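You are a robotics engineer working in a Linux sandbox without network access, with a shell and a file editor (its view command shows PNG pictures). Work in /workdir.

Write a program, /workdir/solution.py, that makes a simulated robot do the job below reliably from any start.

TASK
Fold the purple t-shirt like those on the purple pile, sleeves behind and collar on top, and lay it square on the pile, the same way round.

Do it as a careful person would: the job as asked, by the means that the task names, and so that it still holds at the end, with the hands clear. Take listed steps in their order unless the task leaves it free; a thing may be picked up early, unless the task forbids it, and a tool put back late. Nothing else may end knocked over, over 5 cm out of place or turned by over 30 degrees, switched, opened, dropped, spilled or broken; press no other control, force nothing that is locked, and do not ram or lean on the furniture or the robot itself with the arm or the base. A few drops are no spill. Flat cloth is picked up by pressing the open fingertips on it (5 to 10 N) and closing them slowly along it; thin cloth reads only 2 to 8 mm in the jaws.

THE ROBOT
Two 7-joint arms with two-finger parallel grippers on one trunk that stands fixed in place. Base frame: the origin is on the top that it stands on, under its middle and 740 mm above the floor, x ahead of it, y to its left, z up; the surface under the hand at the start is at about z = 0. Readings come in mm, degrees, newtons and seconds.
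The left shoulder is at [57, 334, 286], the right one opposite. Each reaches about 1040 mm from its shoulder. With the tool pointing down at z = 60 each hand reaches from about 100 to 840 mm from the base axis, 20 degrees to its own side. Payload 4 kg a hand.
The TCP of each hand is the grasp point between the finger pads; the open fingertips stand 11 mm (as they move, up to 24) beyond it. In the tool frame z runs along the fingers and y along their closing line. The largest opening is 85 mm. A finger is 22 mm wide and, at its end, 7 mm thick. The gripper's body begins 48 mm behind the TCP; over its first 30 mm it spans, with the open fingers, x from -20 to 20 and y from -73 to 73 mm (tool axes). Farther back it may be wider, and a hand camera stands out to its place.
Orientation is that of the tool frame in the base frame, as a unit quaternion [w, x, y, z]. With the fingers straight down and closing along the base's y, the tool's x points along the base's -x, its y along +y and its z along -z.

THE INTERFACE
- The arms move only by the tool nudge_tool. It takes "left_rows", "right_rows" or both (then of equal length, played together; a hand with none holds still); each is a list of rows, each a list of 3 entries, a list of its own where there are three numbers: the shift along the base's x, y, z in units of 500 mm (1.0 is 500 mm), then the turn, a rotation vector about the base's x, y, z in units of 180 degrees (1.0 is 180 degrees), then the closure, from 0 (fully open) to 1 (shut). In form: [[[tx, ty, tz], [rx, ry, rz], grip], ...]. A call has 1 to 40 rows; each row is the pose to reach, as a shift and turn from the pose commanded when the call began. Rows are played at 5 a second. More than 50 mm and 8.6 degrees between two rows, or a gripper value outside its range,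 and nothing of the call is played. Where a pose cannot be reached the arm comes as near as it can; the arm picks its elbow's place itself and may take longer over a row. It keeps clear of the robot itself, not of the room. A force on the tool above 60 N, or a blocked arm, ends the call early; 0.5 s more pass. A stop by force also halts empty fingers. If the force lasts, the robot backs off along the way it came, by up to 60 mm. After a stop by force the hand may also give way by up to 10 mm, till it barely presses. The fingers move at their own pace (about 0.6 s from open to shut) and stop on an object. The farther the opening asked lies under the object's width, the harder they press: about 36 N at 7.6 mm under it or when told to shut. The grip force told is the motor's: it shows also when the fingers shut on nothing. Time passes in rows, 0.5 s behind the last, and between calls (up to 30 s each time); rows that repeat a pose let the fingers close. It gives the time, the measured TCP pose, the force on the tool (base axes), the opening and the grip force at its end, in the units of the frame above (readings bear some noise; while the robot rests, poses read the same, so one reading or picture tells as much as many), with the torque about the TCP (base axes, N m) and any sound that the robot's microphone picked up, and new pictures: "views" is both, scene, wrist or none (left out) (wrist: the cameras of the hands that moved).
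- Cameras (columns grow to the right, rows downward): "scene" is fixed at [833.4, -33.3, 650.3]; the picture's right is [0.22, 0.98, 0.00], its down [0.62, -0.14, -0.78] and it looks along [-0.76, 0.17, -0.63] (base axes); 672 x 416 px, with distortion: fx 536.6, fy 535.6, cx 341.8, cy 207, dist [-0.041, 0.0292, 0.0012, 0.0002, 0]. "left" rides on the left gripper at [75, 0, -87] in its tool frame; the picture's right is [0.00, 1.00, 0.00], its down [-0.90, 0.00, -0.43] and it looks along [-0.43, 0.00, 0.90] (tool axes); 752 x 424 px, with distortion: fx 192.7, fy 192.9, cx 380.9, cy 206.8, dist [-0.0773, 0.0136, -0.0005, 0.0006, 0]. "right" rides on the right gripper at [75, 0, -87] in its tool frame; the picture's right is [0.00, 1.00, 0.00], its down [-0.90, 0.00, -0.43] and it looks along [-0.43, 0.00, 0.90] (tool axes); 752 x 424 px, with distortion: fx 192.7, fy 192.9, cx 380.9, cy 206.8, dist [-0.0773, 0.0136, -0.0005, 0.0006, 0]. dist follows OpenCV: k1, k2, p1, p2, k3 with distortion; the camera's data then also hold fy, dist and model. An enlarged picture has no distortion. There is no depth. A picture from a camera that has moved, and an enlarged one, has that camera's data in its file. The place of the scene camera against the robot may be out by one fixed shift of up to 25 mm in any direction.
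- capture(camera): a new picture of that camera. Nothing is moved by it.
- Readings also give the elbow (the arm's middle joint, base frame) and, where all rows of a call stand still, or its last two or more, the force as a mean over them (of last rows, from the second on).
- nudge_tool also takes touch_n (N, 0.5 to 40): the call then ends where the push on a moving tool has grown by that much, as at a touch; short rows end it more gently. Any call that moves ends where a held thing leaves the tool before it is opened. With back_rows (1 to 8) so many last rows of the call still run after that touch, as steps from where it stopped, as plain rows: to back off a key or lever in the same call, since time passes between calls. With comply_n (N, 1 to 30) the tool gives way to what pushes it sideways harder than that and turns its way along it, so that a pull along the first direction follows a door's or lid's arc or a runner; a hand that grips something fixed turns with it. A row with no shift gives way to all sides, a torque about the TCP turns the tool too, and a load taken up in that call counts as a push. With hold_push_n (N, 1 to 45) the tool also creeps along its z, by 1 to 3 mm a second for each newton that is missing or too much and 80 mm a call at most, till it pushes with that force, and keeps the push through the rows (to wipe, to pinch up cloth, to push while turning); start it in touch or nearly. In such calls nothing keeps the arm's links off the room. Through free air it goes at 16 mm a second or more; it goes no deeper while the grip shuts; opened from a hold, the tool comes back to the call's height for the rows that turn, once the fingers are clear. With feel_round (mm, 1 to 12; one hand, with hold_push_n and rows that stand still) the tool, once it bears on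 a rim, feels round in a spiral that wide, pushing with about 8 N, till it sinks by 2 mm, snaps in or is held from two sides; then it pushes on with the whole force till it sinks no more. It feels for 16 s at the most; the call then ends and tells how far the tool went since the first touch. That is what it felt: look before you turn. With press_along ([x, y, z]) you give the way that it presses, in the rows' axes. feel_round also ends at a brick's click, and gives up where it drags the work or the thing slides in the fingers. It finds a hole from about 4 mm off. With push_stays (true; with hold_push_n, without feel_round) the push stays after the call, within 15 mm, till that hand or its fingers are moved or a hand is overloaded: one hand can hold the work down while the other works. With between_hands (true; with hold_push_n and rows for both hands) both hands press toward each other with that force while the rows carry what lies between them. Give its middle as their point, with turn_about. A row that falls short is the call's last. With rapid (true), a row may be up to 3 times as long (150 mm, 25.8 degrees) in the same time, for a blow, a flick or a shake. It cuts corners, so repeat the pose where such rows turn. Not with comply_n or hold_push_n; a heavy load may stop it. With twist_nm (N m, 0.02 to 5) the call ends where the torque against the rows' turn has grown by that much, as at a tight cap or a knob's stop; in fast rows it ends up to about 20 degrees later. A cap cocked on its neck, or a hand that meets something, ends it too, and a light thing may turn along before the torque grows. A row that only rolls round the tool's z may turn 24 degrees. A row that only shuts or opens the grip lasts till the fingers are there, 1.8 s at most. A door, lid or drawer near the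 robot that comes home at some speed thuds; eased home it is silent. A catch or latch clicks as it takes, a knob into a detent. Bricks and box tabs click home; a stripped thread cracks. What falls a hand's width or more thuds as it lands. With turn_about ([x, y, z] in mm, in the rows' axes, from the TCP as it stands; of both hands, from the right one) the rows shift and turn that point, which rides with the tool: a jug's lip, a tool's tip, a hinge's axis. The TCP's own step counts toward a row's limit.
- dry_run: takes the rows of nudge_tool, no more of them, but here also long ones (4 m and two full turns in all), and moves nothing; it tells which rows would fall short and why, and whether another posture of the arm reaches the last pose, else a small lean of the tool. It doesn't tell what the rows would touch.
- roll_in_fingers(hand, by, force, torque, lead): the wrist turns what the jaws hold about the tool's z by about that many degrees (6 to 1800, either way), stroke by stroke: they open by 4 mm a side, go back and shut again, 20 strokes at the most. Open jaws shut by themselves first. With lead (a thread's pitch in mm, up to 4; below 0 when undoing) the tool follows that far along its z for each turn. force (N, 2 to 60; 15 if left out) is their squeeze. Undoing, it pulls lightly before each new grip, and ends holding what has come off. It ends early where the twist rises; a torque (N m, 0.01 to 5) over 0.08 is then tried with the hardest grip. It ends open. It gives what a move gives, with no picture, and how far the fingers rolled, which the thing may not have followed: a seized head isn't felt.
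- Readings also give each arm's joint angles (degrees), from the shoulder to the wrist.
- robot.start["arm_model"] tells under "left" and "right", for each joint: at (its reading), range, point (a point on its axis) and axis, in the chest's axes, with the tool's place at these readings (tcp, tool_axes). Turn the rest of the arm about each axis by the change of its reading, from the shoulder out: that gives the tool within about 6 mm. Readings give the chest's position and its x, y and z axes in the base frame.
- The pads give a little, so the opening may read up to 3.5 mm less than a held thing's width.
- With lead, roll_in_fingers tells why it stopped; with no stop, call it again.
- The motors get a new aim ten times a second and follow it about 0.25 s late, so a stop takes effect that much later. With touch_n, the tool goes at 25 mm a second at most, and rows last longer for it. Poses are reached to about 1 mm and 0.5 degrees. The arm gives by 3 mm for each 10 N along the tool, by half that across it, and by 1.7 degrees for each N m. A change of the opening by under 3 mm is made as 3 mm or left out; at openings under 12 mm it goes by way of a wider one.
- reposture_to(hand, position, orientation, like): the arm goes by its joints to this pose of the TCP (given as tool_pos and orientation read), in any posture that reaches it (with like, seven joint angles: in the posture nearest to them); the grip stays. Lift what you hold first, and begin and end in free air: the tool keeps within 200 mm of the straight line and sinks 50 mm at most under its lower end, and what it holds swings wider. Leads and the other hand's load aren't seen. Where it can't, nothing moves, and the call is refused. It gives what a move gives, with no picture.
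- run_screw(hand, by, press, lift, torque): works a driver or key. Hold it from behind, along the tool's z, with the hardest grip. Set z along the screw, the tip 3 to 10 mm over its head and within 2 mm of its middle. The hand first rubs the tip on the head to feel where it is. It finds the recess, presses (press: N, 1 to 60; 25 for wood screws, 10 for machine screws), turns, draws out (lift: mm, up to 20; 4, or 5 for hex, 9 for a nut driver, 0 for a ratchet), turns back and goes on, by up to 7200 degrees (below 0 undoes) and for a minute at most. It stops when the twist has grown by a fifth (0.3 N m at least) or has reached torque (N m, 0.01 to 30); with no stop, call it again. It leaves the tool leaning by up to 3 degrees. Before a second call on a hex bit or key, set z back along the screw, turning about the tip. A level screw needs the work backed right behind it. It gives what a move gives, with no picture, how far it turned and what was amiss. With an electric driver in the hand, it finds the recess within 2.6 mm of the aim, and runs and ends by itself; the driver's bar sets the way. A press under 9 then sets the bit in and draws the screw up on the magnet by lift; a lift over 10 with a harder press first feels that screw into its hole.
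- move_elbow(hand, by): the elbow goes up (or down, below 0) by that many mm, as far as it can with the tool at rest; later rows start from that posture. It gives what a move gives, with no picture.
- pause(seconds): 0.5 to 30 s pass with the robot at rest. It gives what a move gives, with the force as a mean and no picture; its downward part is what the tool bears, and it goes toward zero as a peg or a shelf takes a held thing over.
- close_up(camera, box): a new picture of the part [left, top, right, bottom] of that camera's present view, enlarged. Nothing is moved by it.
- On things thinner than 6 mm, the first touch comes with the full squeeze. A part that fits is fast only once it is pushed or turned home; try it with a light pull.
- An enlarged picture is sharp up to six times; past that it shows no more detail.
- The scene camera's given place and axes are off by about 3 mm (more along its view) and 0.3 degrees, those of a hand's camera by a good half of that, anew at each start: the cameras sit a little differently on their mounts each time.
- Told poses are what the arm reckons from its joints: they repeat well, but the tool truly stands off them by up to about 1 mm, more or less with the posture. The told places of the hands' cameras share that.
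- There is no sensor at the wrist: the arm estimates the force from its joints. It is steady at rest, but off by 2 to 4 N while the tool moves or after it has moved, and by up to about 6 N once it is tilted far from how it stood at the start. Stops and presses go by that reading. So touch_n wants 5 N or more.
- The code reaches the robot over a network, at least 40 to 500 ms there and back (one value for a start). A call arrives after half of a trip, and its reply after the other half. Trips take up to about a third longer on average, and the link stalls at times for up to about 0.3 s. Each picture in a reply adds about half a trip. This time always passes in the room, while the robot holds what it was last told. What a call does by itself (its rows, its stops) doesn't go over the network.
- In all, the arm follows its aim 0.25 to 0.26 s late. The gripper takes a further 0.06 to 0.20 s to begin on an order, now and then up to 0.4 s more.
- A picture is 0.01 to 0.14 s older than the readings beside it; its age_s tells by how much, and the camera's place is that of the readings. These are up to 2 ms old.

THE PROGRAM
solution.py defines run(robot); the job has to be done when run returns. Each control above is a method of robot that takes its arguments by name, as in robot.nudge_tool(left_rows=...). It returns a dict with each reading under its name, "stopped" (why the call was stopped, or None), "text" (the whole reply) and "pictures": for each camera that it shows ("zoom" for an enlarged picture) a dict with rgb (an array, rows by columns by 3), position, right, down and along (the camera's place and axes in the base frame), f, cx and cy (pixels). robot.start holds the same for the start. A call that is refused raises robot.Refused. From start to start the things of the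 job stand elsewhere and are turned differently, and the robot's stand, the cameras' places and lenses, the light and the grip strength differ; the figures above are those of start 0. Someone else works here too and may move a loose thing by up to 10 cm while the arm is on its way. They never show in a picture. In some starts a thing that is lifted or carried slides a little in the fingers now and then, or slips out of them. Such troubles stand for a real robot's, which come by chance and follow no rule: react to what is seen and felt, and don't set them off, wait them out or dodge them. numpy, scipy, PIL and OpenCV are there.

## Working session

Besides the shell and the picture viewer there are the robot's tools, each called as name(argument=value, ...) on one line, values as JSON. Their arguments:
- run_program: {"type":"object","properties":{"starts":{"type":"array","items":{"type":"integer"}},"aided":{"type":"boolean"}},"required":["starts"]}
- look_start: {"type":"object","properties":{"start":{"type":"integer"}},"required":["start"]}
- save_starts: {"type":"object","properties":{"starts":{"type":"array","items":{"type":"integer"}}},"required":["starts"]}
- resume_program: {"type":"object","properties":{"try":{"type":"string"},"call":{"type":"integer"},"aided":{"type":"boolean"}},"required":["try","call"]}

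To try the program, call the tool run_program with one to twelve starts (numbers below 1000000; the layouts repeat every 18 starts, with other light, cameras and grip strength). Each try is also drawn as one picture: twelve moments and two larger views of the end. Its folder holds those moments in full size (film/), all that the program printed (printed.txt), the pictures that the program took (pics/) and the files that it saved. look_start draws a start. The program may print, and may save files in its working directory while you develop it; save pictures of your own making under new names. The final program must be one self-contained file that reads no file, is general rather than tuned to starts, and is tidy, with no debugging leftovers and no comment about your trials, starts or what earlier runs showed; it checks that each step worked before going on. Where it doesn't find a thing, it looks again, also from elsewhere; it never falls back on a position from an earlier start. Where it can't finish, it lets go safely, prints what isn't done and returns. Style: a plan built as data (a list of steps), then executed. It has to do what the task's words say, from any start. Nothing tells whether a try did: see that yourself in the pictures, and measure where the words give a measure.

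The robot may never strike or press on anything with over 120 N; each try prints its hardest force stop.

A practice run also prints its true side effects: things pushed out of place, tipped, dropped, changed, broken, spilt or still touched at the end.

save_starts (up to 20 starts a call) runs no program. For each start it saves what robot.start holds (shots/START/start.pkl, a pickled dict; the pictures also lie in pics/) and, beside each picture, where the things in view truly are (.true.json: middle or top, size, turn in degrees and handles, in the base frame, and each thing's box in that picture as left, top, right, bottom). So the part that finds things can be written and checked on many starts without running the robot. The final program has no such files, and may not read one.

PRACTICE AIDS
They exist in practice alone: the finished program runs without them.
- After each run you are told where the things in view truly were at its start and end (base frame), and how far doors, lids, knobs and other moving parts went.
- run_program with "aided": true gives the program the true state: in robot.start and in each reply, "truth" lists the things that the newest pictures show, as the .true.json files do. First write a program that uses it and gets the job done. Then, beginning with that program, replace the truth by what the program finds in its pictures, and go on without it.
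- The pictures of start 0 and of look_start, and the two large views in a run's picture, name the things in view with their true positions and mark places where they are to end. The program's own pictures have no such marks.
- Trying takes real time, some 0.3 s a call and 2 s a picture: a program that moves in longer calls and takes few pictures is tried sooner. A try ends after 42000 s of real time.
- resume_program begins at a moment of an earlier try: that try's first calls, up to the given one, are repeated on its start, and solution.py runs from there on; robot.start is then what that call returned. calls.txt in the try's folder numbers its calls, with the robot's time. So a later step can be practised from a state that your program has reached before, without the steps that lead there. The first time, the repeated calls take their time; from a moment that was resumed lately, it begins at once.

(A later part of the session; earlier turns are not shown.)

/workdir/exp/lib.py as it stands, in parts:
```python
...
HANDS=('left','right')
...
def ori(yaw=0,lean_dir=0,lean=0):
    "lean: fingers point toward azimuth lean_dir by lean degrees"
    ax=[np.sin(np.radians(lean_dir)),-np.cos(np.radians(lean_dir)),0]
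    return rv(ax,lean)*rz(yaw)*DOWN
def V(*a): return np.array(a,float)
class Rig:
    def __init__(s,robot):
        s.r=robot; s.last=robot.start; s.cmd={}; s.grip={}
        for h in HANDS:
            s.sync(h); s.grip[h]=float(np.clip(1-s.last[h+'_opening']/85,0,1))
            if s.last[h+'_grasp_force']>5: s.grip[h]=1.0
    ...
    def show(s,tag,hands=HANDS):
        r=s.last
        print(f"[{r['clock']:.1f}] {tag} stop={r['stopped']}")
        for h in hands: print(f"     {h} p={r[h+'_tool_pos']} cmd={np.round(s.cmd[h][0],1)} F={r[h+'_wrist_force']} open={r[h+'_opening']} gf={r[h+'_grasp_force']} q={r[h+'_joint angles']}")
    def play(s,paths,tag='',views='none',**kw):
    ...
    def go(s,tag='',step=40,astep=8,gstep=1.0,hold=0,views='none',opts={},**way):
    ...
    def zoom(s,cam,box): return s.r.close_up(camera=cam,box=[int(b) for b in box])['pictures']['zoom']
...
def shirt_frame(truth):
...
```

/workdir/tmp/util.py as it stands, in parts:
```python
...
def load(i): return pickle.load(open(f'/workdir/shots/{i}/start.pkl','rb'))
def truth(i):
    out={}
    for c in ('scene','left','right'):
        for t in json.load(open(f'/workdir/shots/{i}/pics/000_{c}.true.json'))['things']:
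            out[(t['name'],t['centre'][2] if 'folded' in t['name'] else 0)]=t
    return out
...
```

View /workdir/runs/002_start12/film.png

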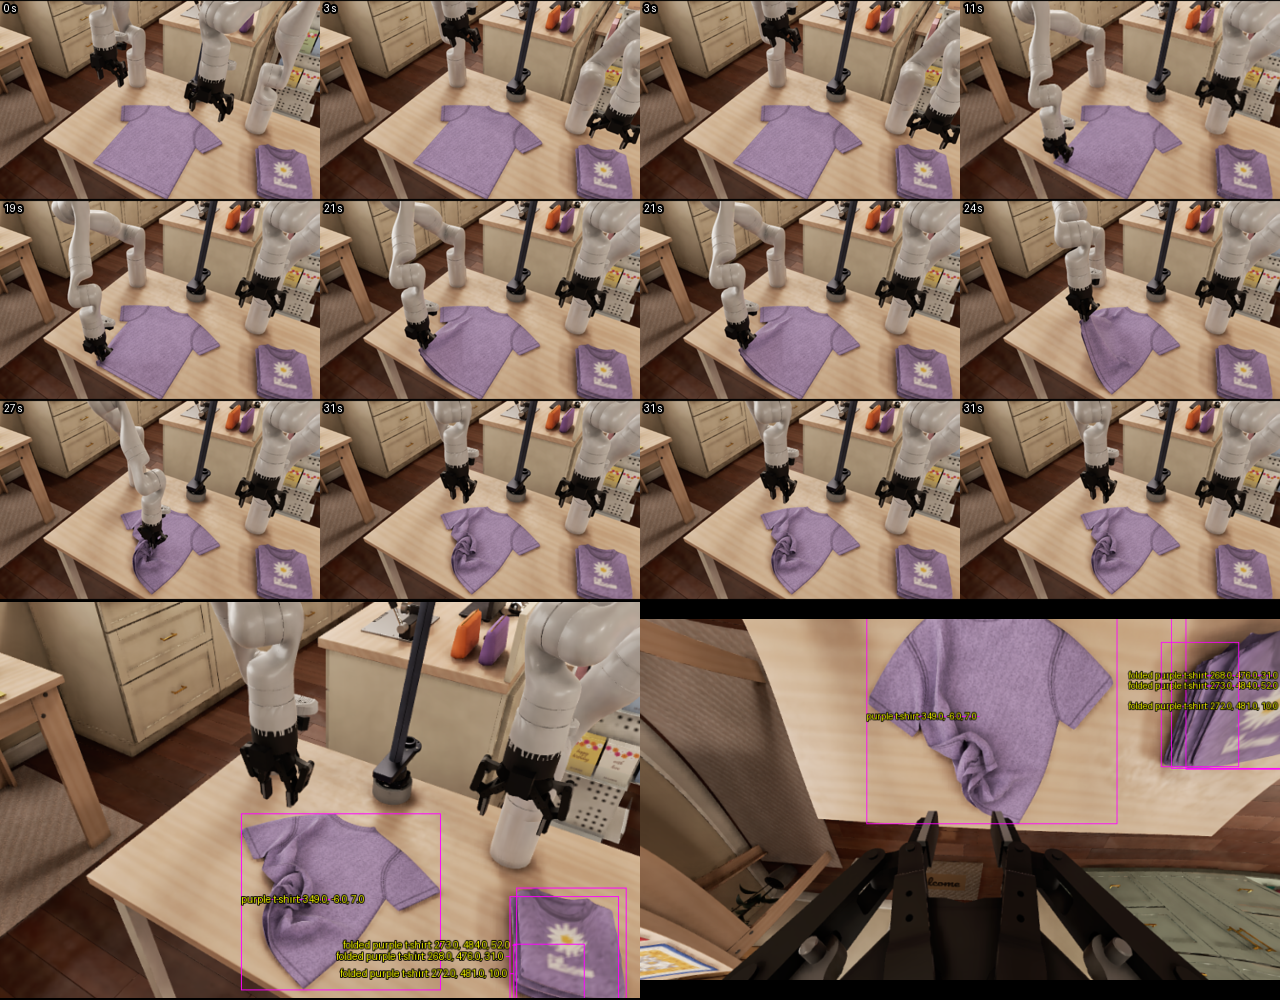

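```bash
cd /workdir; cat > tmp/mont.py <<'E'
import sys,cv2,numpy as np
def mont(files,out,cols=2,w=752):
    ims=[]
    for f in files:
        im=cv2.imread(f) if isinstance(f,str) else f
        h=int(im.shape[0]*w/im.shape[1]); im=cv2.resize(im,(w,h),interpolation=cv2.INTER_CUBIC)
        if isinstance(f,str): cv2.putText(im,f.split('/')[-1],(5,18),0,0.55,(0,255,255),1)
        ims.append(im)
    rows=[]
    for a in range(0,len(ims),cols):
        r=ims[a:a+cols]; H=max(i.shape[0] for i in r)
        r=[np.pad(i,((0,H-i.shape[0]),(0,0),(0,0))) for i in r]+[np.zeros((H,w,3),'u1')]*(cols-len(r))
        rows.append(np.hstack(r))
    cv2.imwrite(out,np.vstack(rows))
if __name__=='__main__':
    mont(sys.argv[3:],'/workdir/tmp/m.png',int(sys.argv[1]),int(sys.argv[2]))
E
cd runs/002_start12/pics; python3 /workdir/tmp/mont.py 2 752 001_left.png 002_zoom.png 004_right.png 007_zoom.png 009_zoom.png 010_scene.png; cat 002_zoom.json; python3 -c "
import cv2; print(cv2.imread('002_zoom.png').shape)"; ls -l --time-style=full-iso . | grep png
```

```text
{"position": [224.8, 451.4, 306.1], "right": [0.0008, 1.0, -0.0006], "down": [0.9016, -0.0004, 0.4326], "along": [0.4326, -0.0009, -0.9016], "f": 371.5, "cx": 322.5, "cy": 310.5, "age_s": 0.05}(421, 752, 3)
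-rw-r--r-- 1 agent agent 455552 1970-01-01 00:00:00.000000000 +0000 000_left.png
-rw-r--r-- 1 agent agent 424585 1970-01-01 00:00:00.000000000 +0000 000_right.png
-rw-r--r-- 1 agent agent 468950 1970-01-01 00:00:00.000000000 +0000 000_scene.png
-rw-r--r-- 1 agent agent 446651 1970-01-01 00:00:00.000000000 +0000 001_left.png
-rw-r--r-- 1 agent agent 410258 1970-01-01 00:00:00.000000000 +0000 001_right.png
-rw-r--r-- 1 agent agent 470941 1970-01-01 00:00:00.000000000 +0000 001_scene.png
-rw-r--r-- 1 agent agent 418147 1970-01-01 00:00:00.000000000 +0000 002_zoom.png
-rw-r--r-- 1 agent agent 454926 1970-01-01 00:00:00.000000000 +0000 003_left.png
-rw-r--r-- 1 agent agent 402960 1970-01-01 00:00:00.000000000 +0000 003_right.png
-rw-r--r-- 1 agent agent 386985 1970-01-01 00:00:00.000000000 +0000 004_right.png
-rw-r--r-- 1 agent agent 385923 1970-01-01 00:00:00.000000000 +0000 006_right.png
-rw-r--r-- 1 agent agent 469220 1970-01-01 00:00:00.000000000 +0000 006_scene.png
-rw-r--r-- 1 agent agent 360133 1970-01-01 00:00:00.000000000 +0000 007_zoom.png
-rw-r--r-- 1 agent agent 400333 1970-01-01 00:00:00.000000000 +0000 008_right.png
-rw-r--r-- 1 agent agent 469697 1970-01-01 00:00:00.000000000 +0000 008_scene.png
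-rw-r--r-- 1 agent agent 359584 1970-01-01 00:00:00.000000000 +0000 009_zoom.png
-rw-r--r-- 1 agent agent 415386 1970-01-01 00:00:00.000000000 +0000 010_right.png
-rw-r--r-- 1 agent agent 466613 1970-01-01 00:00:00.000000000 +0000 010_scene.png
-rw-r--r-- 1 agent agent 400367 1970-01-01 00:00:00.000000000 +0000 011_right.png
-rw-r--r-- 1 agent agent 466642 1970-01-01 00:00:00.000000000 +0000 011_scene.png
-rw-r--r-- 1 agent agent 425873 1970-01-01 00:00:00.000000000 +0000 013_right.png
-rw-r--r-- 1 agent agent 467658 1970-01-01 00:00:00.000000000 +0000 013_scene.png
```

View /workdir/tmp/m.png

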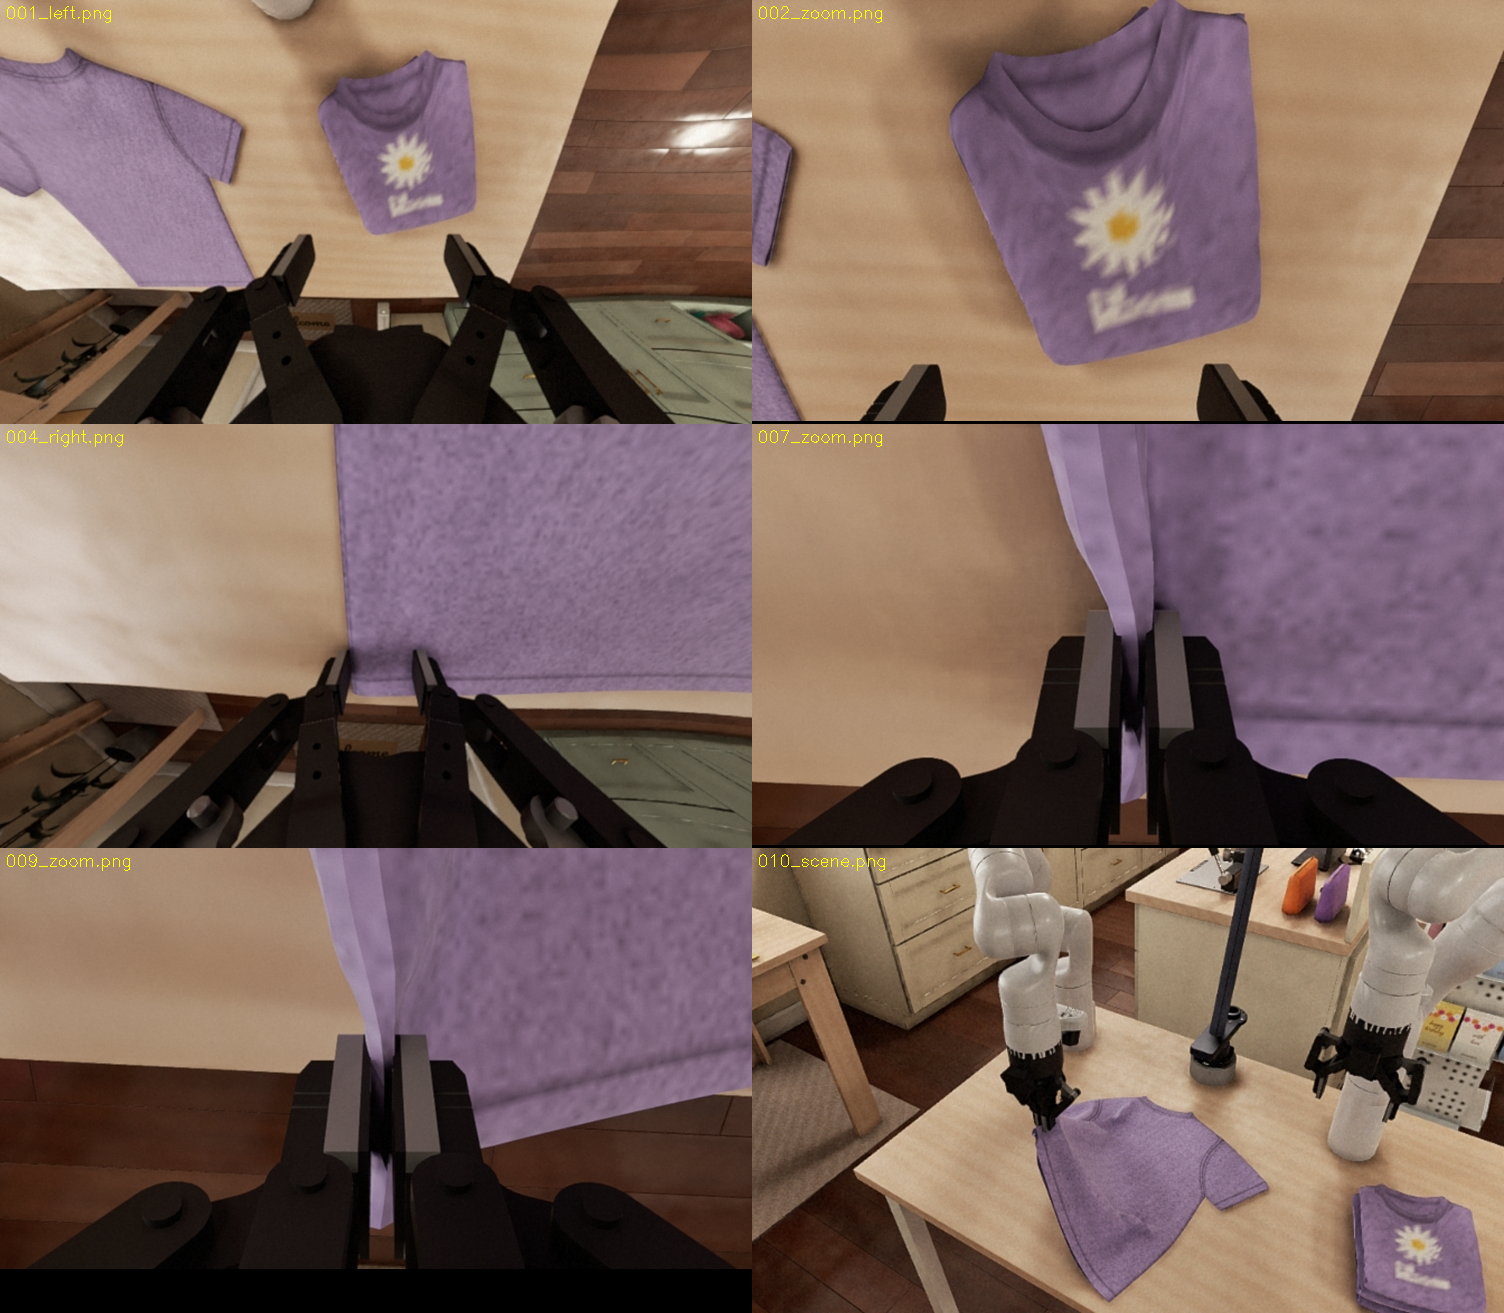

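```bash
cd /workdir; which gcc g++ cc clang; python3 -c "import numba" ; pip list 2>/dev/null; cat > tmp/kin.py <<'E'
import sys; sys.path.insert(0,'/workdir/tmp'); sys.path.insert(0,'/workdir/exp')
from util import load,truth
from lib import *
from scipy.optimize import least_squares
M=load(0)['arm_model']; CH=np.array([0,0,285.8])
def rodr(a,t):
    K=np.array([[0,-a[2],a[1]],[a[2],0,-a[0]],[-a[1],a[0],0]]); return np.eye(3)+np.sin(t)*K+(1-np.cos(t))*K@K
def fk(h,q):
    m=M[h]; R=np.eye(3); t=np.zeros(3); pts=[]; axs=[]
    for i in range(7):
        a=np.array(m['axis'][i]); a/=np.linalg.norm(a); p=np.array(m['point'][i])+CH
        pts.append(R@p+t); axs.append(R@a)
        Ri=rodr(a,np.radians(q[i]-m['at'][i]))
        t=R@(p-Ri@p)+t; R=R@Ri
    return R@(np.array(m['tcp'])+CH)+t, R@np.array(m['tool_axes']).T, np.array(pts), np.array(axs)
if __name__=='__main__':
    for h in ('left','right'):
        for i in (0,5,11):
            s=load(i); p,R,pts,_=fk(h,s[h+'_joint angles']); print(h,p.round(1),s[h+'_tool_pos'],pts[3].round(),s[h+'_elbow'])
        print(np.linalg.norm(pts[3]-pts[1]),np.linalg.norm(pts[5]-pts[3]),np.linalg.norm(p-pts[5]))
    for i in range(18):
        t=truth(i)
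        if ('folded purple t-shirt',52) not in t: continue
        t=t[('folded purple t-shirt',52)]; c=np.array(t['centre'][:2]); a=np.radians(t['yaw']-90); u=np.array([np.cos(a),np.sin(a)]); v=np.array([-u[1],u[0]])
        out=[]
        for su,sv,h in ((1,-1,'right'),(-1,-1,'right'),(1,1,'left'),(-1,1,'left')):
            P=c+su*u*105+sv*v*70; S=np.array([60,330 if h=='left' else -330]); out.append((P.round().tolist(),int(np.linalg.norm(P-S))))
        print(i,t['yaw']-90,out)
E
python3 tmp/kin.py
```

```text
left [470.5 273.  288.8] [470.3, 272.8, 289.1] [223. 461. 651.] [222.8, 461.0, 650.9]
left [524.2 312.3 274.1] [524.1, 312.8, 274.2] [261. 482. 623.] [261.1, 482.1, 623.1]
left [500.7 377.8 257.8] [500.6, 377.6, 257.7] [257. 189. 630.] [257.0, 189.0, 630.1]
420.8209588432767 314.44079944251877 309.50051659969074
right [ 432.4 -158.5  271.4] [432.2, -158.7, 271.3] [ 207. -354.  679.] [207.0, -354.0, 680.0]
right [ 445.3 -115.3  263.8] [445.2, -115.0, 264.2] [ 228. -320.  672.] [227.0, -320.0, 671.9]
right [450.  -94.4 300.9] [449.9, -95.1, 301.0] [ 227. -308.  672.] [226.0, -307.9, 671.9]
420.77135615522263 314.40376241684885 309.5001288301162
0 -11.0 [([436.0, 353.0], 779), ([230.0, 393.0], 742), ([462.0, 491.0], 433), ([256.0, 531.0], 280)]
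1 16.0 [([470.0, 351.0], 794), ([268.0, 293.0], 656), ([432.0, 485.0], 402), ([230.0, 427.0], 195)]
2 3.0 [([551.0, 385.0], 866), ([341.0, 374.0], 757), ([543.0, 524.0], 520), ([333.0, 513.0], 329)]
3 -12.0 [([461.0, 401.0], 833), ([256.0, 444.0], 798), ([490.0, 538.0], 477), ([285.0, 581.0], 337)]
4 -11.0 [([388.0, 421.0], 819), ([182.0, 461.0], 800), ([414.0, 559.0], 421), ([208.0, 599.0], 306)]
5 -33.0 [([363.0, 337.0], 732), ([187.0, 451.0], 791), ([439.0, 455.0], 399), ([263.0, 569.0], 313)]
6 0.0 [([395.0, 385.0], 789), ([185.0, 385.0], 725), ([395.0, 525.0], 387), ([185.0, 525.0], 231)]
7 -3.0 [([478.0, 402.0], 842), ([268.0, 413.0], 771), ([486.0, 541.0], 475), ([276.0, 552.0], 309)]
8 21.0 [([481.0, 497.0], 928), ([285.0, 422.0], 784), ([431.0, 628.0], 475), ([235.0, 553.0], 283)]
9 20.0 [([535.0, 413.0], 881), ([337.0, 341.0], 726), ([487.0, 545.0], 477), ([289.0, 473.0], 270)]
10 -22.0 [([493.0, 347.0], 803), ([298.0, 425.0], 792), ([546.0, 477.0], 507), ([351.0, 555.0], 367)]
11 30.0 [([513.0, 490.0], 936), ([331.0, 385.0], 764), ([443.0, 611.0], 475), ([261.0, 506.0], 267)]
12 15.0 [([393.0, 444.0], 842), ([190.0, 389.0], 730), ([356.0, 579.0], 386), ([153.0, 524.0], 215)]
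13 27.0 [([450.0, 374.0], 805), ([263.0, 279.0], 641), ([387.0, 499.0], 367), ([200.0, 404.0], 157)]
15 -7.0 [([531.0, 377.0], 849), ([322.0, 402.0], 777), ([548.0, 516.0], 521), ([339.0, 541.0], 350)]
16 9.0 [([504.0, 406.0], 859), ([296.0, 373.0], 742), ([482.0, 545.0], 473), ([274.0, 512.0], 281)]
17 28.0 [([453.0, 369.0], 802), ([267.0, 271.0], 635), ([387.0, 493.0], 365), ([201.0, 395.0], 155)]which: no gcc in (/usr/local/sbin:/usr/local/bin:/usr/sbin:/usr/bin:/sbin:/bin)
which: no g++ in (/usr/local/sbin:/usr/local/bin:/usr/sbin:/usr/bin:/sbin:/bin)
which: no cc in (/usr/local/sbin:/usr/local/bin:/usr/sbin:/usr/bin:/sbin:/bin)
which: no clang in (/usr/local/sbin:/usr/local/bin:/usr/sbin:/usr/bin:/sbin:/bin)
Traceback (most recent call last):
  File "<string>", line 1, in <module>
    import numba
ModuleNotFoundError: No module named 'numba'
```

```bash
cd /workdir; cat > tmp/clear.py <<'E'
from kin import *
def segd(p1,q1,p2,q2):
    "vectorised over leading dims by sampling"
    t=np.linspace(0,1,9)[:,None]
    A=p1[...,None,:]+(q1-p1)[...,None,:]*t
    d=q2-p2; w=A-p2[...,None,:]
    s=np.clip((w*d[...,None,:]).sum(-1)/np.maximum((d*d).sum(-1),1e-9)[...,None],0,1)
    return np.linalg.norm(w-s[...,None]*d[...,None,:],axis=-1).min(-1)
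def arm(h,p,R):
    "capsules for each swivel (deg, + is outward)"
    sg=1 if h=='left' else -1
    S=V(60,330*sg,286); z=R.apply([0,0,1]); W=p-309.5*z; D=np.linalg.norm(W-S)
    if D>732 or D<246: return None
    n=(W-S)/D; a=(420.8**2-314.4**2+D*D)/(2*D); r=np.sqrt(420.8**2-a*a)
    up=V(0,0,1)-n*n[2]; up/=np.linalg.norm(up); side=np.cross(up,n)*sg
    sw=np.arange(-90,91,15); E=S+a*n+r*(np.cos(np.radians(sw))[:,None]*up+np.sin(np.radians(sw))[:,None]*side)
    f=(W-E)/314.4; q6=np.degrees(np.arccos(f@z)); ok=(q6<115)&(E[:,2]>150)
    if not ok.any(): return None
    E=E[ok]; k=len(E); T=lambda x:np.tile(x,(k,1)); x=R.apply([1,0,0]); y=R.apply([0,1,0])
    caps=[(T(S-V(0,0,286)),T(S),50),(T(S),E,50),(E,T(W),45),(T(W),T(p-90*z),42),(T(p-90*z),T(p),25),(T(p-95*z+75*x-20*y),T(p-95*z+75*x+20*y),22),(T(p-160*z+55*x-30*y),T(p-160*z+55*x+30*y),18)]
    return sw[ok],caps
def clearance(L,Rr,full=False):
    a=arm('left',*L); b=arm('right',*Rr)
    if a is None or b is None: return (-999 if a is None else -998),0,0
    C=np.full((len(a[0]),len(b[0])),1e9)
    for p1,q1,r1 in a[1]:
        for p2,q2,r2 in b[1]:
            C=np.minimum(C,segd(p1[:,None]+0*p2[None],q1[:,None]+0*p2[None],p2[None]+0*p1[:,None],q2[None]+0*p1[:,None])-r1-r2)
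    for k,(sw,caps) in enumerate((a,b)):
        c=np.full(len(sw),1e9)
        for p1,q1,r1 in caps[1:]: c=np.minimum(c,segd(p1,q1,0*p1,0*p1+V(0,0,900))-r1-25)
        for p1,q1,r1 in caps[3:]:
            c=np.minimum(c,segd(p1,q1,caps[0][0],caps[0][1])-r1-50)
        C=np.minimum(C,c[:,None] if k==0 else c[None])
    sc=np.minimum(C,80)-0.02*(abs(a[0]-20)[:,None]+abs(b[0]-20)[None])
    i,j=np.unravel_index(sc.argmax(),C.shape)
    return int(C[i,j]),int(a[0][i]),int(b[0][j])
if __name__=='__main__':
  for i in range(18):
    S,yaw=shirt_frame(list(truth(i).values())); out=[]
    for sg in (1,-1):
        own,opp=('left','right')[::sg]
        d={own:(S(22,155*sg,26),ori(yaw)),opp:(S(300,222*sg,26),ori(yaw))}
        out.append(clearance(d['left'],d['right']))
        d={own:(S(22,155*sg,26),ori(yaw)),opp:(S(300,222*sg,26),ori(yaw,180+yaw,15))}
        out.append(clearance(d['left'],d['right']))
        d={opp:(S(22,155*sg,26),ori(yaw,yaw,10)),own:(S(300,222*sg,26),ori(yaw,180+yaw,20))}
        out.append(clearance(d['left'],d['right']))
    print(i,round(yaw),out)
E
cd tmp; python3 clear.py
```

```text
0 8 [(64, 60, 15), (81, 30, 15), (46, 15, 30), (67, 15, 90), (60, -30, 15), (46, 15, 15)]
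1 8 [(81, 30, 15), (89, 15, 15), (46, 15, 15), (32, 15, 90), (70, 15, 30), (46, 15, 15)]
2 -7 [(39, 90, 15), (66, 15, 0), (46, 15, 15), (81, 15, 30), (83, 15, 15), (46, 15, 15)]
3 -6 [(47, 90, 15), (76, 75, 15), (46, 15, 15), (60, 15, 45), (72, 15, 15), (46, 15, 15)]
4 7 [(82, 75, 15), (83, 15, 15), (46, 15, 30), (59, 15, 90), (64, -15, 15), (46, 15, 15)]
5 1 [(82, 90, 15), (73, 90, 15), (46, 15, 30), (75, 15, 90), (66, 15, 90), (46, 15, 15)]
6 -3 [(61, 90, 15), (80, 60, 15), (46, 15, 15), (68, 15, 75), (79, 15, 15), (46, 15, 15)]
7 -11 [(38, -30, 90), (67, 15, 0), (46, 15, 15), (87, 15, 30), (91, 15, 15), (46, 15, 15)]
8 11 [(24, 30, 15), (38, 15, 15), (44, 15, 15), (73, 15, 90), (65, 15, 90), (46, 15, 15)]
9 -15 [(43, -30, 90), (65, 30, -30), (46, 15, 15), (82, 15, 30), (88, 15, 30), (46, 15, -15)]
10 2 [(27, 45, 15), (45, 15, 15), (46, 15, 15), (58, 15, 60), (76, 15, 30), (46, 15, 15)]
11 -2 [(37, 90, 15), (69, 15, 0), (46, 15, 30), (87, 15, 30), (82, 15, 60), (46, 15, 15)]
12 3 [(82, 60, 15), (80, 45, 15), (46, 15, 30), (62, 15, 90), (64, -15, 15), (46, 15, 15)]
13 14 [(80, 30, 15), (87, 30, 15), (46, 0, 15), (37, 90, -30), (67, -15, 30), (46, 15, 15)]
14 -20 [(51, 90, 15), (54, -90, -15), (46, 15, 15), (38, 15, 30), (43, 15, 15), (-998, 0, 0)]
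15 -2 [(39, 90, 15), (68, 15, 30), (46, 15, 15), (86, 15, 60), (89, 15, 30), (46, 15, 15)]
16 7 [(44, 45, 15), (62, 15, 15), (46, 15, 30), (75, 15, 90), (73, 15, 90), (46, 15, 15)]
17 9 [(85, 15, 15), (94, 15, 15), (46, 15, 15), (27, 90, -30), (70, 90, 15), (46, 15, 15)]
```

```bash
cd /workdir; python3 - <<'E'
s=open('exp/lib.py').read()
s=s.replace("s.r=robot; s.last","s.t0=time.time(); s.r=robot; s.last")
s=s.replace("""[{r['clock']:.1f}] {tag} stop""","""[{r['clock']:.1f} / {time.time()-s.t0:.0f}] {tag} stop""")
s+='''
def grip_of(w): return 1-w/85
def tcp_of(tip,R): return np.asarray(tip,float)-R.apply([0,0,24.0])
def truth_of(r):
    t=r['truth']; return t['things'] if isinstance(t,dict) else t
def pinch(g,spots,W=32,push=8,views='none',via=True):
    "spots: hand -> (point of the inner finger's face, outward unit vector, R, cloth height)"
    way={}
    for h,(P,out,R,zc) in spots.items():
        lean=np.arccos(-R.apply([0,0,1])[2]); c=P+out*W/2; c[2]=0
        way[h]=[(tcp_of(c+V(0,0,60),R),R,grip_of(W)),(tcp_of(c+V(0,0,zc+1+11*np.sin(lean)),R),R,grip_of(W))]
    g.go('approach',step=45,views=views,**way)
    paths={}
    for h,(P,out,R,zc) in spots.items():
        p=g.cmd[h][0]
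        paths[h]=[(p,R,grip_of(W))]*3+[(p-out*(W/2-2)*t,R,grip_of(W*(1-t))) for t in (0.25,0.5,0.75,1,1)]
    g.play(paths,'pinch',views,hold_push_n=push)
'''
open('exp/lib.py','w').write(s)
E
cat > exp/e2.py <<'E'
def side(g,S,yaw,sg,mode):
    own,opp=HANDS[::sg]; b0=98; W=32
    out=(S(0,1)-S(0,0))*sg
    if mode==3:
        d=np.linalg.norm((S(300,215*sg)-V(60,330*sg,0))[:2]); lean=np.clip(np.degrees(np.arcsin(max(265-d,0)/310))*1.15,0,25)
        d=np.linalg.norm((S(22,155*sg)-V(60,-330*sg,0))[:2]); l2=np.clip(np.degrees(np.arcsin(max(d-700,0)/310))*1.4,0,25)
        hs={opp:(22,167+4-W,ori(yaw,yaw,l2)),own:(300,246-W,ori(yaw,yaw+180,lean))}
    else:
        hs={own:(22,167+4-W,ori(yaw)),opp:(300,246-W,ori(yaw,yaw+180,15))}
    g.go('over',step=48,**{h:(tcp_of(S(a,(b+W/2)*sg,120),R),R,grip_of(W)) for h,(a,b,R) in hs.items()})
    pinch(g,{h:(S(a,b*sg),out,R,3) for h,(a,b,R) in hs.items()},W)
    g.zoom(opp,[280,170,480,290]); g.zoom(own,[280,170,480,290])
    def arc(ts):
        return {h:[(tcp_of(S(a,sg*(b0+(b-b0)*np.cos(t)),4+0.75*(b-b0)*np.sin(t)+12*t/np.pi),R),R,1.0) for t in ts] for h,(a,b,R) in hs.items()}
    ts=np.linspace(0,np.pi,15)[1:]
    g.play(arc(ts[:8]),'arc1','scene')
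    g.play(arc(ts[8:]),'arc2','both')
    paths={}
    for h in hs:
        p,R=g.cmd[h]
        paths[h]=[(p-out*8,R,grip_of(20)),(p-out*16,R,grip_of(36)),(p-out*22+V(0,0,8),R,grip_of(36)),(p-out*28+V(0,0,30),R,grip_of(36)),(p-out*28+V(0,0,70),R,grip_of(36)),(p-out*28+V(0,0,115),R,grip_of(36))]
    g.play(paths,'release','both')
def run(robot):
    g=Rig(robot)
    S,yaw=shirt_frame(truth_of(robot.start))
    mode=2 if yaw>10 else 3
    side(g,S,yaw,1,mode)
    g.go('swap',step=48,left=(V(380,200,200),ori(yaw),None),right=(V(380,-200,200),ori(yaw),None),views='both')
    if mode==3:
        side(g,S,yaw,-1,mode)
        g.go('look',step=48,left=(V(330,150,300),ori(0,180,15),0),right=(V(330,-150,300),ori(0,180,15),0),views='both')
E
cat exp/lib.py exp/e2.py > solution.py
```

```text
(no output)
```

run_program(starts=[12,8], aided=true)

```text
start 12: the program ran to its end; ended at 36 s after 18 calls; force stops 0; side effects: none; picture: runs/003_start12/film.png
truly, at the start (base frame, mm): purple t-shirt middle [354.0, -15.0, 2.0], its own corners (two of the hem, then the upper outer ends) [[575.0, 165.0, 2.0], [595.0, -168.0, 2.0], [254.0, -274.0, 3.0], [224.0, 230.0, 3.0]], the middle of its top edge [151.0, -27.0, 2.0], 100% lying open; folded purple t-shirt middle [273.0, 484.0, 52.0], turned 105.0 degrees; folded purple t-shirt middle [268.0, 476.0, 31.0], turned 106.0 degrees; folded purple t-shirt middle [272.0, 481.0, 10.0], turned 104.0 degrees
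truly, at the end (base frame, mm): purple t-shirt middle [361.0, -21.0, 7.0], its own corners (two of the hem, then the upper outer ends) [[583.0, 33.0, 20.0], [585.0, -58.0, 19.0], [262.0, 1.0, 30.0], [262.0, -73.0, 14.0]], the middle of its top edge [160.0, -29.0, 2.0], 56% lying open; folded purple t-shirt middle [273.0, 484.0, 52.0], turned 105.0 degrees; folded purple t-shirt middle [268.0, 476.0, 31.0], turned 106.0 degrees; folded purple t-shirt middle [272.0, 481.0, 10.0], turned 104.0 degrees
p stop=None
     left p=[379.8, 199.1, 197.7] cmd=[380. 200. 200.] F=[0.2, 0.1, -2.2] open=36.0 gf=0.0 q=[-2.2, 15.5, -29.6, 113.0, 9.1, 53.9, 144.8]
     right p=[380.0, -203.8, 193.0] cmd=[ 380. -200.  200.] F=[-0.3, 0.6, -1.6] open=36.3 gf=0.0 q=[-14.5, 19.4, -46.2, 113.2, 17.6, 54.9, 143.1]
[20.8 / 523] over stop=None
     left p=[570.6, -158.4, 141.1] cmd=[ 571.5 -157.6  144. ] F=[-1.5, 0.7, -0.3] open=32.7 gf=0.1 q=[40.2, 67.9, -22.8, 23.4, 22.3, 89.3, 127.6]
     right p=[300.0, -252.1, 137.1] cmd=[ 300. -249.  144.] F=[0.7, 0.2, -0.4] open=33.3 gf=0.1 q=[-21.3, 16.1, -46.3, 131.8, 17.5, 40.4, 145.7]
[22.7 / 544] approach stop=None
     left p=[571.7, -158.3, 26.3] cmd=[ 571.5 -157.6   28.3] F=[0.2, 2.0, -0.1] open=32.7 gf=0.1 q=[38.7, 72.8, -22.0, 34.1, 23.1, 74.3, 125.0]
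     right p=[300.0, -250.7, 25.1] cmd=[ 300.  -249.    28.3] F=[-0.5, 1.8, 17.0] open=32.1 gf=2.1 q=[2.8, 33.2, -19.3, 140.3, 45.6, 13.8, 119.4]
[24.9 / 602] pinch stop=None
     left p=[571.6, -147.4, 26.6] cmd=[ 571.6 -147.4   26.6] F=[-0.6, -2.3, 6.9] open=1.5 gf=21.8 q=[37.2, 70.8, -22.2, 39.1, 23.1, 71.2, 124.7]
     right p=[299.3, -239.3, 26.3] cmd=[ 299.3 -239.3   26.3] F=[0.7, -2.0, 8.0] open=1.5 gf=29.8 q=[5.1, 33.2, -20.2, 139.3, 44.2, 15.4, 117.6]
[28.2 / 706] arc1 stop=None
     left p=[566.3, -88.1, 57.5] cmd=[567.6 -91.6  64.8] F=[0.6, -2.3, -0.3] open=1.5 gf=22.0 q=[31.7, 62.2, -22.6, 53.5, 23.5, 67.1, 124.7]
     right p=[289.5, -90.8, 118.8] cmd=[290.6 -91.5 119.7] F=[0.2, 0.5, 0.3] open=1.5 gf=29.3 q=[13.3, 27.3, -41.9, 120.9, 24.6, 42.2, 112.4]
[30.1 / 755] arc2 stop=None
     left p=[564.8, -56.4, 33.0] cmd=[565.7 -59.8  40. ] F=[-1.1, -0.6, 2.2] open=1.5 gf=21.5 q=[28.5, 61.1, -22.4, 61.4, 24.4, 60.7, 124.7]
     right p=[284.6, -1.0, 38.3] cmd=[285.2  -1.5  40. ] F=[-0.2, 0.6, 0.6] open=1.5 gf=29.3 q=[33.2, 41.5, -30.7, 113.4, 33.0, 35.1, 97.9]
[32.9 / 805] release stop=None
     left p=[563.5, -28.9, 146.6] cmd=[564.  -31.8 155. ] F=[0.9, -0.7, -0.7] open=35.7 gf=0.1 q=[25.3, 51.4, -25.2, 60.4, 22.3, 71.4, 127.9]
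     right p=[282.0, 26.7, 153.4] cmd=[283.5  26.5 155. ] F=[0.4, -0.2, 0.3] open=36.9 gf=0.1 q=[29.3, 32.3, -40.6, 102.8, 23.1, 54.7, 104.1]
[35.8 / 816] look stop=None
     left p=[329.7, 153.5, 292.6] cmd=[330. 150. 300.] F=[0.6, -0.9, -0.4] open=85.2 gf=0.0 q=[-0.9, 16.6, -36.4, 95.2, 1.5, 83.8, 144.4]
     right p=[329.3, -149.9, 298.5] cmd=[ 330. -150.  300.] F=[0.8, -0.2, -0.5] open=84.9 gf=0.1 q=[-9.3, 19.2, -49.0, 94.1, 4.7, 84.8, 139.7]

start 8: the program crashed; ended at 4 s after 1 calls; force stops 0; side effects: none; picture: runs/003_start8/film.png
truly, at the start (base frame, mm): purple t-shirt middle [306.0, 45.0, 2.0], its own corners (two of the hem, then the upper outer ends) [[500.0, 254.0, 2.0], [566.0, -73.0, 2.0], [243.0, -225.0, 3.0], [144.0, 269.0, 3.0]], the middle of its top edge [107.0, 5.0, 2.0], 100% lying open; folded purple t-shirt middle [358.0, 525.0, 52.0], turned 111.0 degrees; folded purple t-shirt middle [355.0, 520.0, 31.0], turned 112.0 degrees; folded purple t-shirt middle [357.0, 526.0, 10.0], turned 109.0 degrees
truly, at the end (base frame, mm): purple t-shirt middle [306.0, 45.0, 2.0], its own corners (two of the hem, then the upper outer ends) [[500.0, 254.0, 2.0], [566.0, -73.0, 2.0], [243.0, -225.0, 3.0], [144.0, 269.0, 3.0]], the middle of its top edge [107.0, 5.0, 2.0], 100% lying open; folded purple t-shirt middle [358.0, 525.0, 52.0], turned 111.0 degrees; folded purple t-shirt middle [355.0, 520.0, 31.0], turned 112.0 degrees; folded purple t-shirt middle [357.0, 526.0, 10.0], turned 109.0 degrees
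[3.7 / 10] over stop=None
     left p=[480.0, 238.2, 143.9] cmd=[480.8 238.1 144. ] F=[-1.4, 0.6, 1.1] open=32.0 gf=0.0 q=[-20.0, 37.4, -49.9, 102.2, 33.7, 57.0, 125.2]
     right p=[200.6, 257.6, 144.3] cmd=[199.5 257.8 143.2] F=[-1.7, -0.4, -0.5] open=32.0 gf=0.1 q=[55.5, 59.7, -41.5, 51.7, 21.3, 82.5, 106.3]
solution.py:93: RuntimeWarning: invalid value encountered in arccos
  lean=np.arccos(-R.apply([0,0,1])[2]); c=P+out*W/2; c[2]=0
Traceback (most recent call last):
  File "solution.py", line 127, in run
    side(g,S,yaw,1,mode)
    ~~~~^^^^^^^^^^^^^^^^
  File "solution.py", line 111, in side
    pinch(g,{h:(S(a,b*sg),out,R,3) for h,(a,b,R) in hs.items()},W)
    ~~~~~^^^^^^^^^^^^^^^^^^^^^^^^^^^^^^^^^^^^^^^^^^^^^^^^^^^^^^^^^
  File "solution.py", line 95, in pinch
    g.go('approach',step=45,views=views,**way)
    ~~~~^^^^^^^^^^^^^^^^^^^^^^^^^^^^^^^^^^^^^^
  File "solution.py", line 50, in go
    n=max(int(np.ceil(max(np.linalg.norm(nx[h][0]-cur[h][0])/step,np.degrees((nx[h][1]*cur[h][1].inv()).magnitude())/astep,abs(nx[h][2]-cur[h][2])/gstep,1e-6))) for h in way)
  File "solution.py", line 50, in <genexpr>
    n=max(int(np.ceil(max(np.linalg.norm(nx[h][0]-cur[h][0])/step,np.degrees((nx[h][1]*cur[h][1].inv()).magnitude())/astep,abs(nx[h][2]-cur[h][2])/gstep,1e-6))) for h in way)
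          ~~~^^^^^^^^^^^^^^^^^^^^^^^^^^^^^^^^^^^^^^^^^^^^^^^^^^^^^^^^^^^^^^^^^^^^^^^^^^^^^^^^^^^^^^^^^^^^^^^^^^^^^^^^^^^^^^^^^^^^^^^^^^^^^^^^^^^^^^^^^^^^^^^^^^^
ValueError: cannot convert float NaN to integer
```

```bash
cd /workdir; ls runs; cat runs/*start8/printed.txt | cut -c1-200; cat runs/003*/printed.txt | cut -c1-200
```

```text
002_start12
003_start12
003_start8
[3.7 / 10] over stop=None
     left p=[480.0, 238.2, 143.9] cmd=[480.8 238.1 144. ] F=[-1.4, 0.6, 1.1] open=32.0 gf=0.0 q=[-20.0, 37.4, -49.9, 102.2, 33.7, 57.0, 125.2]
     right p=[200.6, 257.6, 144.3] cmd=[199.5 257.8 143.2] F=[-1.7, -0.4, -0.5] open=32.0 gf=0.1 q=[55.5, 59.7, -41.5, 51.7, 21.3, 82.5, 106.3]
solution.py:93: RuntimeWarning: invalid value encountered in arccos
  lean=np.arccos(-R.apply([0,0,1])[2]); c=P+out*W/2; c[2]=0
Traceback (most recent call last):
  File "solution.py", line 127, in run
    side(g,S,yaw,1,mode)
    ~~~~^^^^^^^^^^^^^^^^
  File "solution.py", line 111, in side
    pinch(g,{h:(S(a,b*sg),out,R,3) for h,(a,b,R) in hs.items()},W)
    ~~~~~^^^^^^^^^^^^^^^^^^^^^^^^^^^^^^^^^^^^^^^^^^^^^^^^^^^^^^^^^
  File "solution.py", line 95, in pinch
    g.go('approach',step=45,views=views,**way)
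    ~~~~^^^^^^^^^^^^^^^^^^^^^^^^^^^^^^^^^^^^^^
  File "solution.py", line 50, in go
    n=max(int(np.ceil(max(np.linalg.norm(nx[h][0]-cur[h][0])/step,np.degrees((nx[h][1]*cur[h][1].inv()).magnitude())/astep,abs(nx[h][2]-cur[h][2])/gstep,1e-6))) for h in way)
  File "solution.py", line 50, in <genexpr>
    n=max(int(np.ceil(max(np.linalg.norm(nx[h][0]-cur[h][0])/step,np.degrees((nx[h][1]*cur[h][1].inv()).magnitude())/astep,abs(nx[h][2]-cur[h][2])/gstep,1e-6))) for h in way)
          ~~~^^^^^^^^^^^^^^^^^^^^^^^^^^^^^^^^^^^^^^^^^^^^^^^^^^^^^^^^^^^^^^^^^^^^^^^^^^^^^^^^^^^^^^^^^^^^^^^^^^^^^^^^^^^^^^^^^^^^^^^^^^^^^^^^^^^^^^^^^^^^^^^^^^^
ValueError: cannot convert float NaN to integer
[3.1 / 7] over stop=None
     right p=[554.2, 150.9, 144.9] cmd=[553.7 151.9 144. ] F=[-0.1, 0.5, -1.8] open=31.5 gf=0.1 q=[37.3, 66.3, -33.2, 29.3, 30.2, 88.8, 130.5]
     left p=[272.8, 210.5, 144.3] cmd=[272.9 210.2 144. ] F=[-0.1, -1.4, -0.2] open=31.5 gf=0.1 q=[-2.2, 11.4, -33.9, 132.5, 7.7, 40.6, 139.4]
[5.2 / 28] approach stop=None
     right p=[553.5, 151.9, 28.6] cmd=[553.7 151.9  28. ] F=[1.3, 0.0, 1.4] open=31.5 gf=0.0 q=[35.8, 72.0, -31.7, 38.8, 31.2, 74.6, 127.6]
     left p=[272.5, 209.9, 28.5] cmd=[272.9 210.2  28.5] F=[-1.2, 1.5, 0.2] open=31.5 gf=0.0 q=[16.9, 31.5, -14.1, 141.1, 29.9, 12.2, 118.1]
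[7.4 / 108] pinch stop=None
     right p=[555.2, 141.5, 26.3] cmd=[555.2 141.5  26.3] F=[0.0, 2.3, 7.7] open=3.6 gf=34.6 q=[34.1, 70.6, -31.7, 43.1, 31.5, 71.7, 127.2]
     left p=[273.4, 197.0, 26.4] cmd=[273.4 197.   26.4] F=[0.9, 3.5, 6.0] open=2.1 gf=34.7 q=[19.3, 32.2, -14.1, 139.9, 29.1, 12.6, 116.2]
[10.8 / 317] arc1 stop=None
     right p=[557.0, 82.0, 57.1] cmd=[557.7  85.9  64.8] F=[-0.7, 0.9, 0.5] open=3.3 gf=34.6 q=[27.7, 63.7, -32.4, 54.3, 31.0, 69.8, 128.1]
     left p=[282.4, 51.6, 117.3] cmd=[282.4  52.6 119.6] F=[-1.7, -0.3, -0.3] open=2.1 gf=34.8 q=[25.6, 27.5, -31.7, 116.8, 17.3, 42.2, 109.2]
[12.6 / 453] arc2 stop=None
     right p=[559.3, 50.3, 33.0] cmd=[559.6  54.1  40. ] F=[-0.8, 0.3, 1.5] open=3.3 gf=35.0 q=[24.2, 63.2, -32.0, 60.9, 32.0, 64.3, 128.2]
     left p=[287.4, -38.3, 36.8] cmd=[287.8 -37.4  40. ] F=[-2.1, 0.1, -0.9] open=2.1 gf=35.2 q=[40.1, 42.8, -24.3, 106.5, 23.0, 37.0, 99.3]
[14.8 / 508] release stop=None
     right p=[560.5, 22.9, 147.8] cmd=[561.3  26.1 155. ] F=[0.6, 1.4, 0.3] open=36.3 gf=0.0 q=[20.9, 53.7, -34.9, 59.3, 28.8, 75.1, 131.9]
     left p=[289.0, -65.8, 153.5] cmd=[289.5 -65.3 155. ] F=[-0.3, 0.4, -1.5] open=36.0 gf=0.1 q=[38.7, 33.8, -29.7, 95.6, 16.0, 56.3, 103.5]
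[17.8 / 517] swap stop=None
     left p=[379.8, 199.1, 197.7] cmd=[380. 200. 200.] F=[0.2, 0.1, -2.2] open=36.0 gf=0.0 q=[-2.2, 15.5, -29.6, 113.0, 9.1, 53.9, 144.8]
     right p=[380.0, -203.8, 193.0] cmd=[ 380. -200.  200.] F=[-0.3, 0.6, -1.6] open=36.3 gf=0.0 q=[-14.5, 19.4, -46.2, 113.2, 17.6, 54.9, 143.1]
[20.8 / 523] over stop=None
     left p=[570.6, -158.4, 141.1] cmd=[ 571.5 -157.6  144. ] F=[-1.5, 0.7, -0.3] open=32.7 gf=0.1 q=[40.2, 67.9, -22.8, 23.4, 22.3, 89.3, 127.6]
     right p=[300.0, -252.1, 137.1] cmd=[ 300. -249.  144.] F=[0.7, 0.2, -0.4] open=33.3 gf=0.1 q=[-21.3, 16.1, -46.3, 131.8, 17.5, 40.4, 145.7]
[22.7 / 544] approach stop=None
     left p=[571.7, -158.3, 26.3] cmd=[ 571.5 -157.6   28.3] F=[0.2, 2.0, -0.1] open=32.7 gf=0.1 q=[38.7, 72.8, -22.0, 34.1, 23.1, 74.3, 125.0]
     right p=[300.0, -250.7, 25.1] cmd=[ 300.  -249.    28.3] F=[-0.5, 1.8, 17.0] open=32.1 gf=2.1 q=[2.8, 33.2, -19.3, 140.3, 45.6, 13.8, 119.4]
[24.9 / 602] pinch stop=None
     left p=[571.6, -147.4, 26.6] cmd=[ 571.6 -147.4   26.6] F=[-0.6, -2.3, 6.9] open=1.5 gf=21.8 q=[37.2, 70.8, -22.2, 39.1, 23.1, 71.2, 124.7]
     right p=[299.3, -239.3, 26.3] cmd=[ 299.3 -239.3   26.3] F=[0.7, -2.0, 8.0] open=1.5 gf=29.8 q=[5.1, 33.2, -20.2, 139.3, 44.2, 15.4, 117.6]
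[28.2 / 706] arc1 stop=None
     left p=[566.3, -88.1, 57.5] cmd=[567.6 -91.6  64.8] F=[0.6, -2.3, -0.3] open=1.5 gf=22.0 q=[31.7, 62.2, -22.6, 53.5, 23.5, 67.1, 124.7]
     right p=[289.5, -90.8, 118.8] cmd=[290.6 -91.5 119.7] F=[0.2, 0.5, 0.3] open=1.5 gf=29.3 q=[13.3, 27.3, -41.9, 120.9, 24.6, 42.2, 112.4]
[30.1 / 755] arc2 stop=None
     left p=[564.8, -56.4, 33.0] cmd=[565.7 -59.8  40. ] F=[-1.1, -0.6, 2.2] open=1.5 gf=21.5 q=[28.5, 61.1, -22.4, 61.4, 24.4, 60.7, 124.7]
     right p=[284.6, -1.0, 38.3] cmd=[285.2  -1.5  40. ] F=[-0.2, 0.6, 0.6] open=1.5 gf=29.3 q=[33.2, 41.5, -30.7, 113.4, 33.0, 35.1, 97.9]
[32.9 / 805] release stop=None
     left p=[563.5, -28.9, 146.6] cmd=[564.  -31.8 155. ] F=[0.9, -0.7, -0.7] open=35.7 gf=0.1 q=[25.3, 51.4, -25.2, 60.4, 22.3, 71.4, 127.9]
     right p=[282.0, 26.7, 153.4] cmd=[283.5  26.5 155. ] F=[0.4, -0.2, 0.3] open=36.9 gf=0.1 q=[29.3, 32.3, -40.6, 102.8, 23.1, 54.7, 104.1]
[35.8 / 816] look stop=None
     left p=[329.7, 153.5, 292.6] cmd=[330. 150. 300.] F=[0.6, -0.9, -0.4] open=85.2 gf=0.0 q=[-0.9, 16.6, -36.4, 95.2, 1.5, 83.8, 144.4]
     right p=[329.3, -149.9, 298.5] cmd=[ 330. -150.  300.] F=[0.8, -0.2, -0.5] open=84.9 gf=0.1 q=[-9.3, 19.2, -49.0, 94.1, 4.7, 84.8, 139.7]
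[3.7 / 10] over stop=None
     left p=[480.0, 238.2, 143.9] cmd=[480.8 238.1 144. ] F=[-1.4, 0.6, 1.1] open=32.0 gf=0.0 q=[-20.0, 37.4, -49.9, 102.2, 33.7, 57.0, 125.2]
     right p=[200.6, 257.6, 144.3] cmd=[199.5 257.8 143.2] F=[-1.7, -0.4, -0.5] open=32.0 gf=0.1 q=[55.5, 59.7, -41.5, 51.7, 21.3, 82.5, 106.3]
solution.py:93: RuntimeWarning: invalid value encountered in arccos
  lean=np.arccos(-R.apply([0,0,1])[2]); c=P+out*W/2; c[2]=0
Traceback (most recent call last):
  File "solution.py", line 127, in run
    side(g,S,yaw,1,mode)
    ~~~~^^^^^^^^^^^^^^^^
  File "solution.py", line 111, in side
    pinch(g,{h:(S(a,b*sg),out,R,3) for h,(a,b,R) in hs.items()},W)
    ~~~~~^^^^^^^^^^^^^^^^^^^^^^^^^^^^^^^^^^^^^^^^^^^^^^^^^^^^^^^^^
  File "solution.py", line 95, in pinch
    g.go('approach',step=45,views=views,**way)
    ~~~~^^^^^^^^^^^^^^^^^^^^^^^^^^^^^^^^^^^^^^
  File "solution.py", line 50, in go
    n=max(int(np.ceil(max(np.linalg.norm(nx[h][0]-cur[h][0])/step,np.degrees((nx[h][1]*cur[h][1].inv()).magnitude())/astep,abs(nx[h][2]-cur[h][2])/gstep,1e-6))) for h in way)
  File "solution.py", line 50, in <genexpr>
    n=max(int(np.ceil(max(np.linalg.norm(nx[h][0]-cur[h][0])/step,np.degrees((nx[h][1]*cur[h][1].inv()).magnitude())/astep,abs(nx[h][2]-cur[h][2])/gstep,1e-6))) for h in way)
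          ~~~^^^^^^^^^^^^^^^^^^^^^^^^^^^^^^^^^^^^^^^^^^^^^^^^^^^^^^^^^^^^^^^^^^^^^^^^^^^^^^^^^^^^^^^^^^^^^^^^^^^^^^^^^^^^^^^^^^^^^^^^^^^^^^^^^^^^^^^^^^^^^^^^^^^
ValueError: cannot convert float NaN to integer
```

```bash
cd /workdir/runs/003_start12/pics; ls *.png | tr '\n' ' '; python3 /workdir/tmp/mont.py 3 660 004_zoom.png 005_zoom.png 006_scene.png 007_scene.png 008_scene.png 008_left.png 009_left.png 013_zoom.png 014_zoom.png 015_scene.png 016_scene.png 017_scene.png 018_scene.png 018_left.png 018_right.png
```

```text
000_left.png 000_right.png 000_scene.png 005_zoom.png 006_zoom.png 007_scene.png 008_left.png 008_right.png 008_scene.png 009_left.png 009_right.png 009_scene.png 010_left.png 010_right.png 010_scene.png 015_zoom.png 016_zoom.png 017_scene.png 018_left.png 018_right.png 018_scene.png 019_left.png 019_right.png 019_scene.png 020_left.png 020_right.png 020_scene.png [ WARN:0@0.012] global loadsave.cpp:275 findDecoder imread_('004_zoom.png'): can't open/read file: check file path/integrity
Traceback (most recent call last):
  File "/workdir/tmp/mont.py", line 16, in <module>
    mont(sys.argv[3:],'/workdir/tmp/m.png',int(sys.argv[1]),int(sys.argv[2]))
    ~~~~^^^^^^^^^^^^^^^^^^^^^^^^^^^^^^^^^^^^^^^^^^^^^^^^^^^^^^^^^^^^^^^^^^^^^
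  File "/workdir/tmp/mont.py", line 6, in mont
    h=int(im.shape[0]*w/im.shape[1]); im=cv2.resize(im,(w,h),interpolation=cv2.INTER_CUBIC)
          ^^^^^^^^
AttributeError: 'NoneType' object has no attribute 'shape'
```

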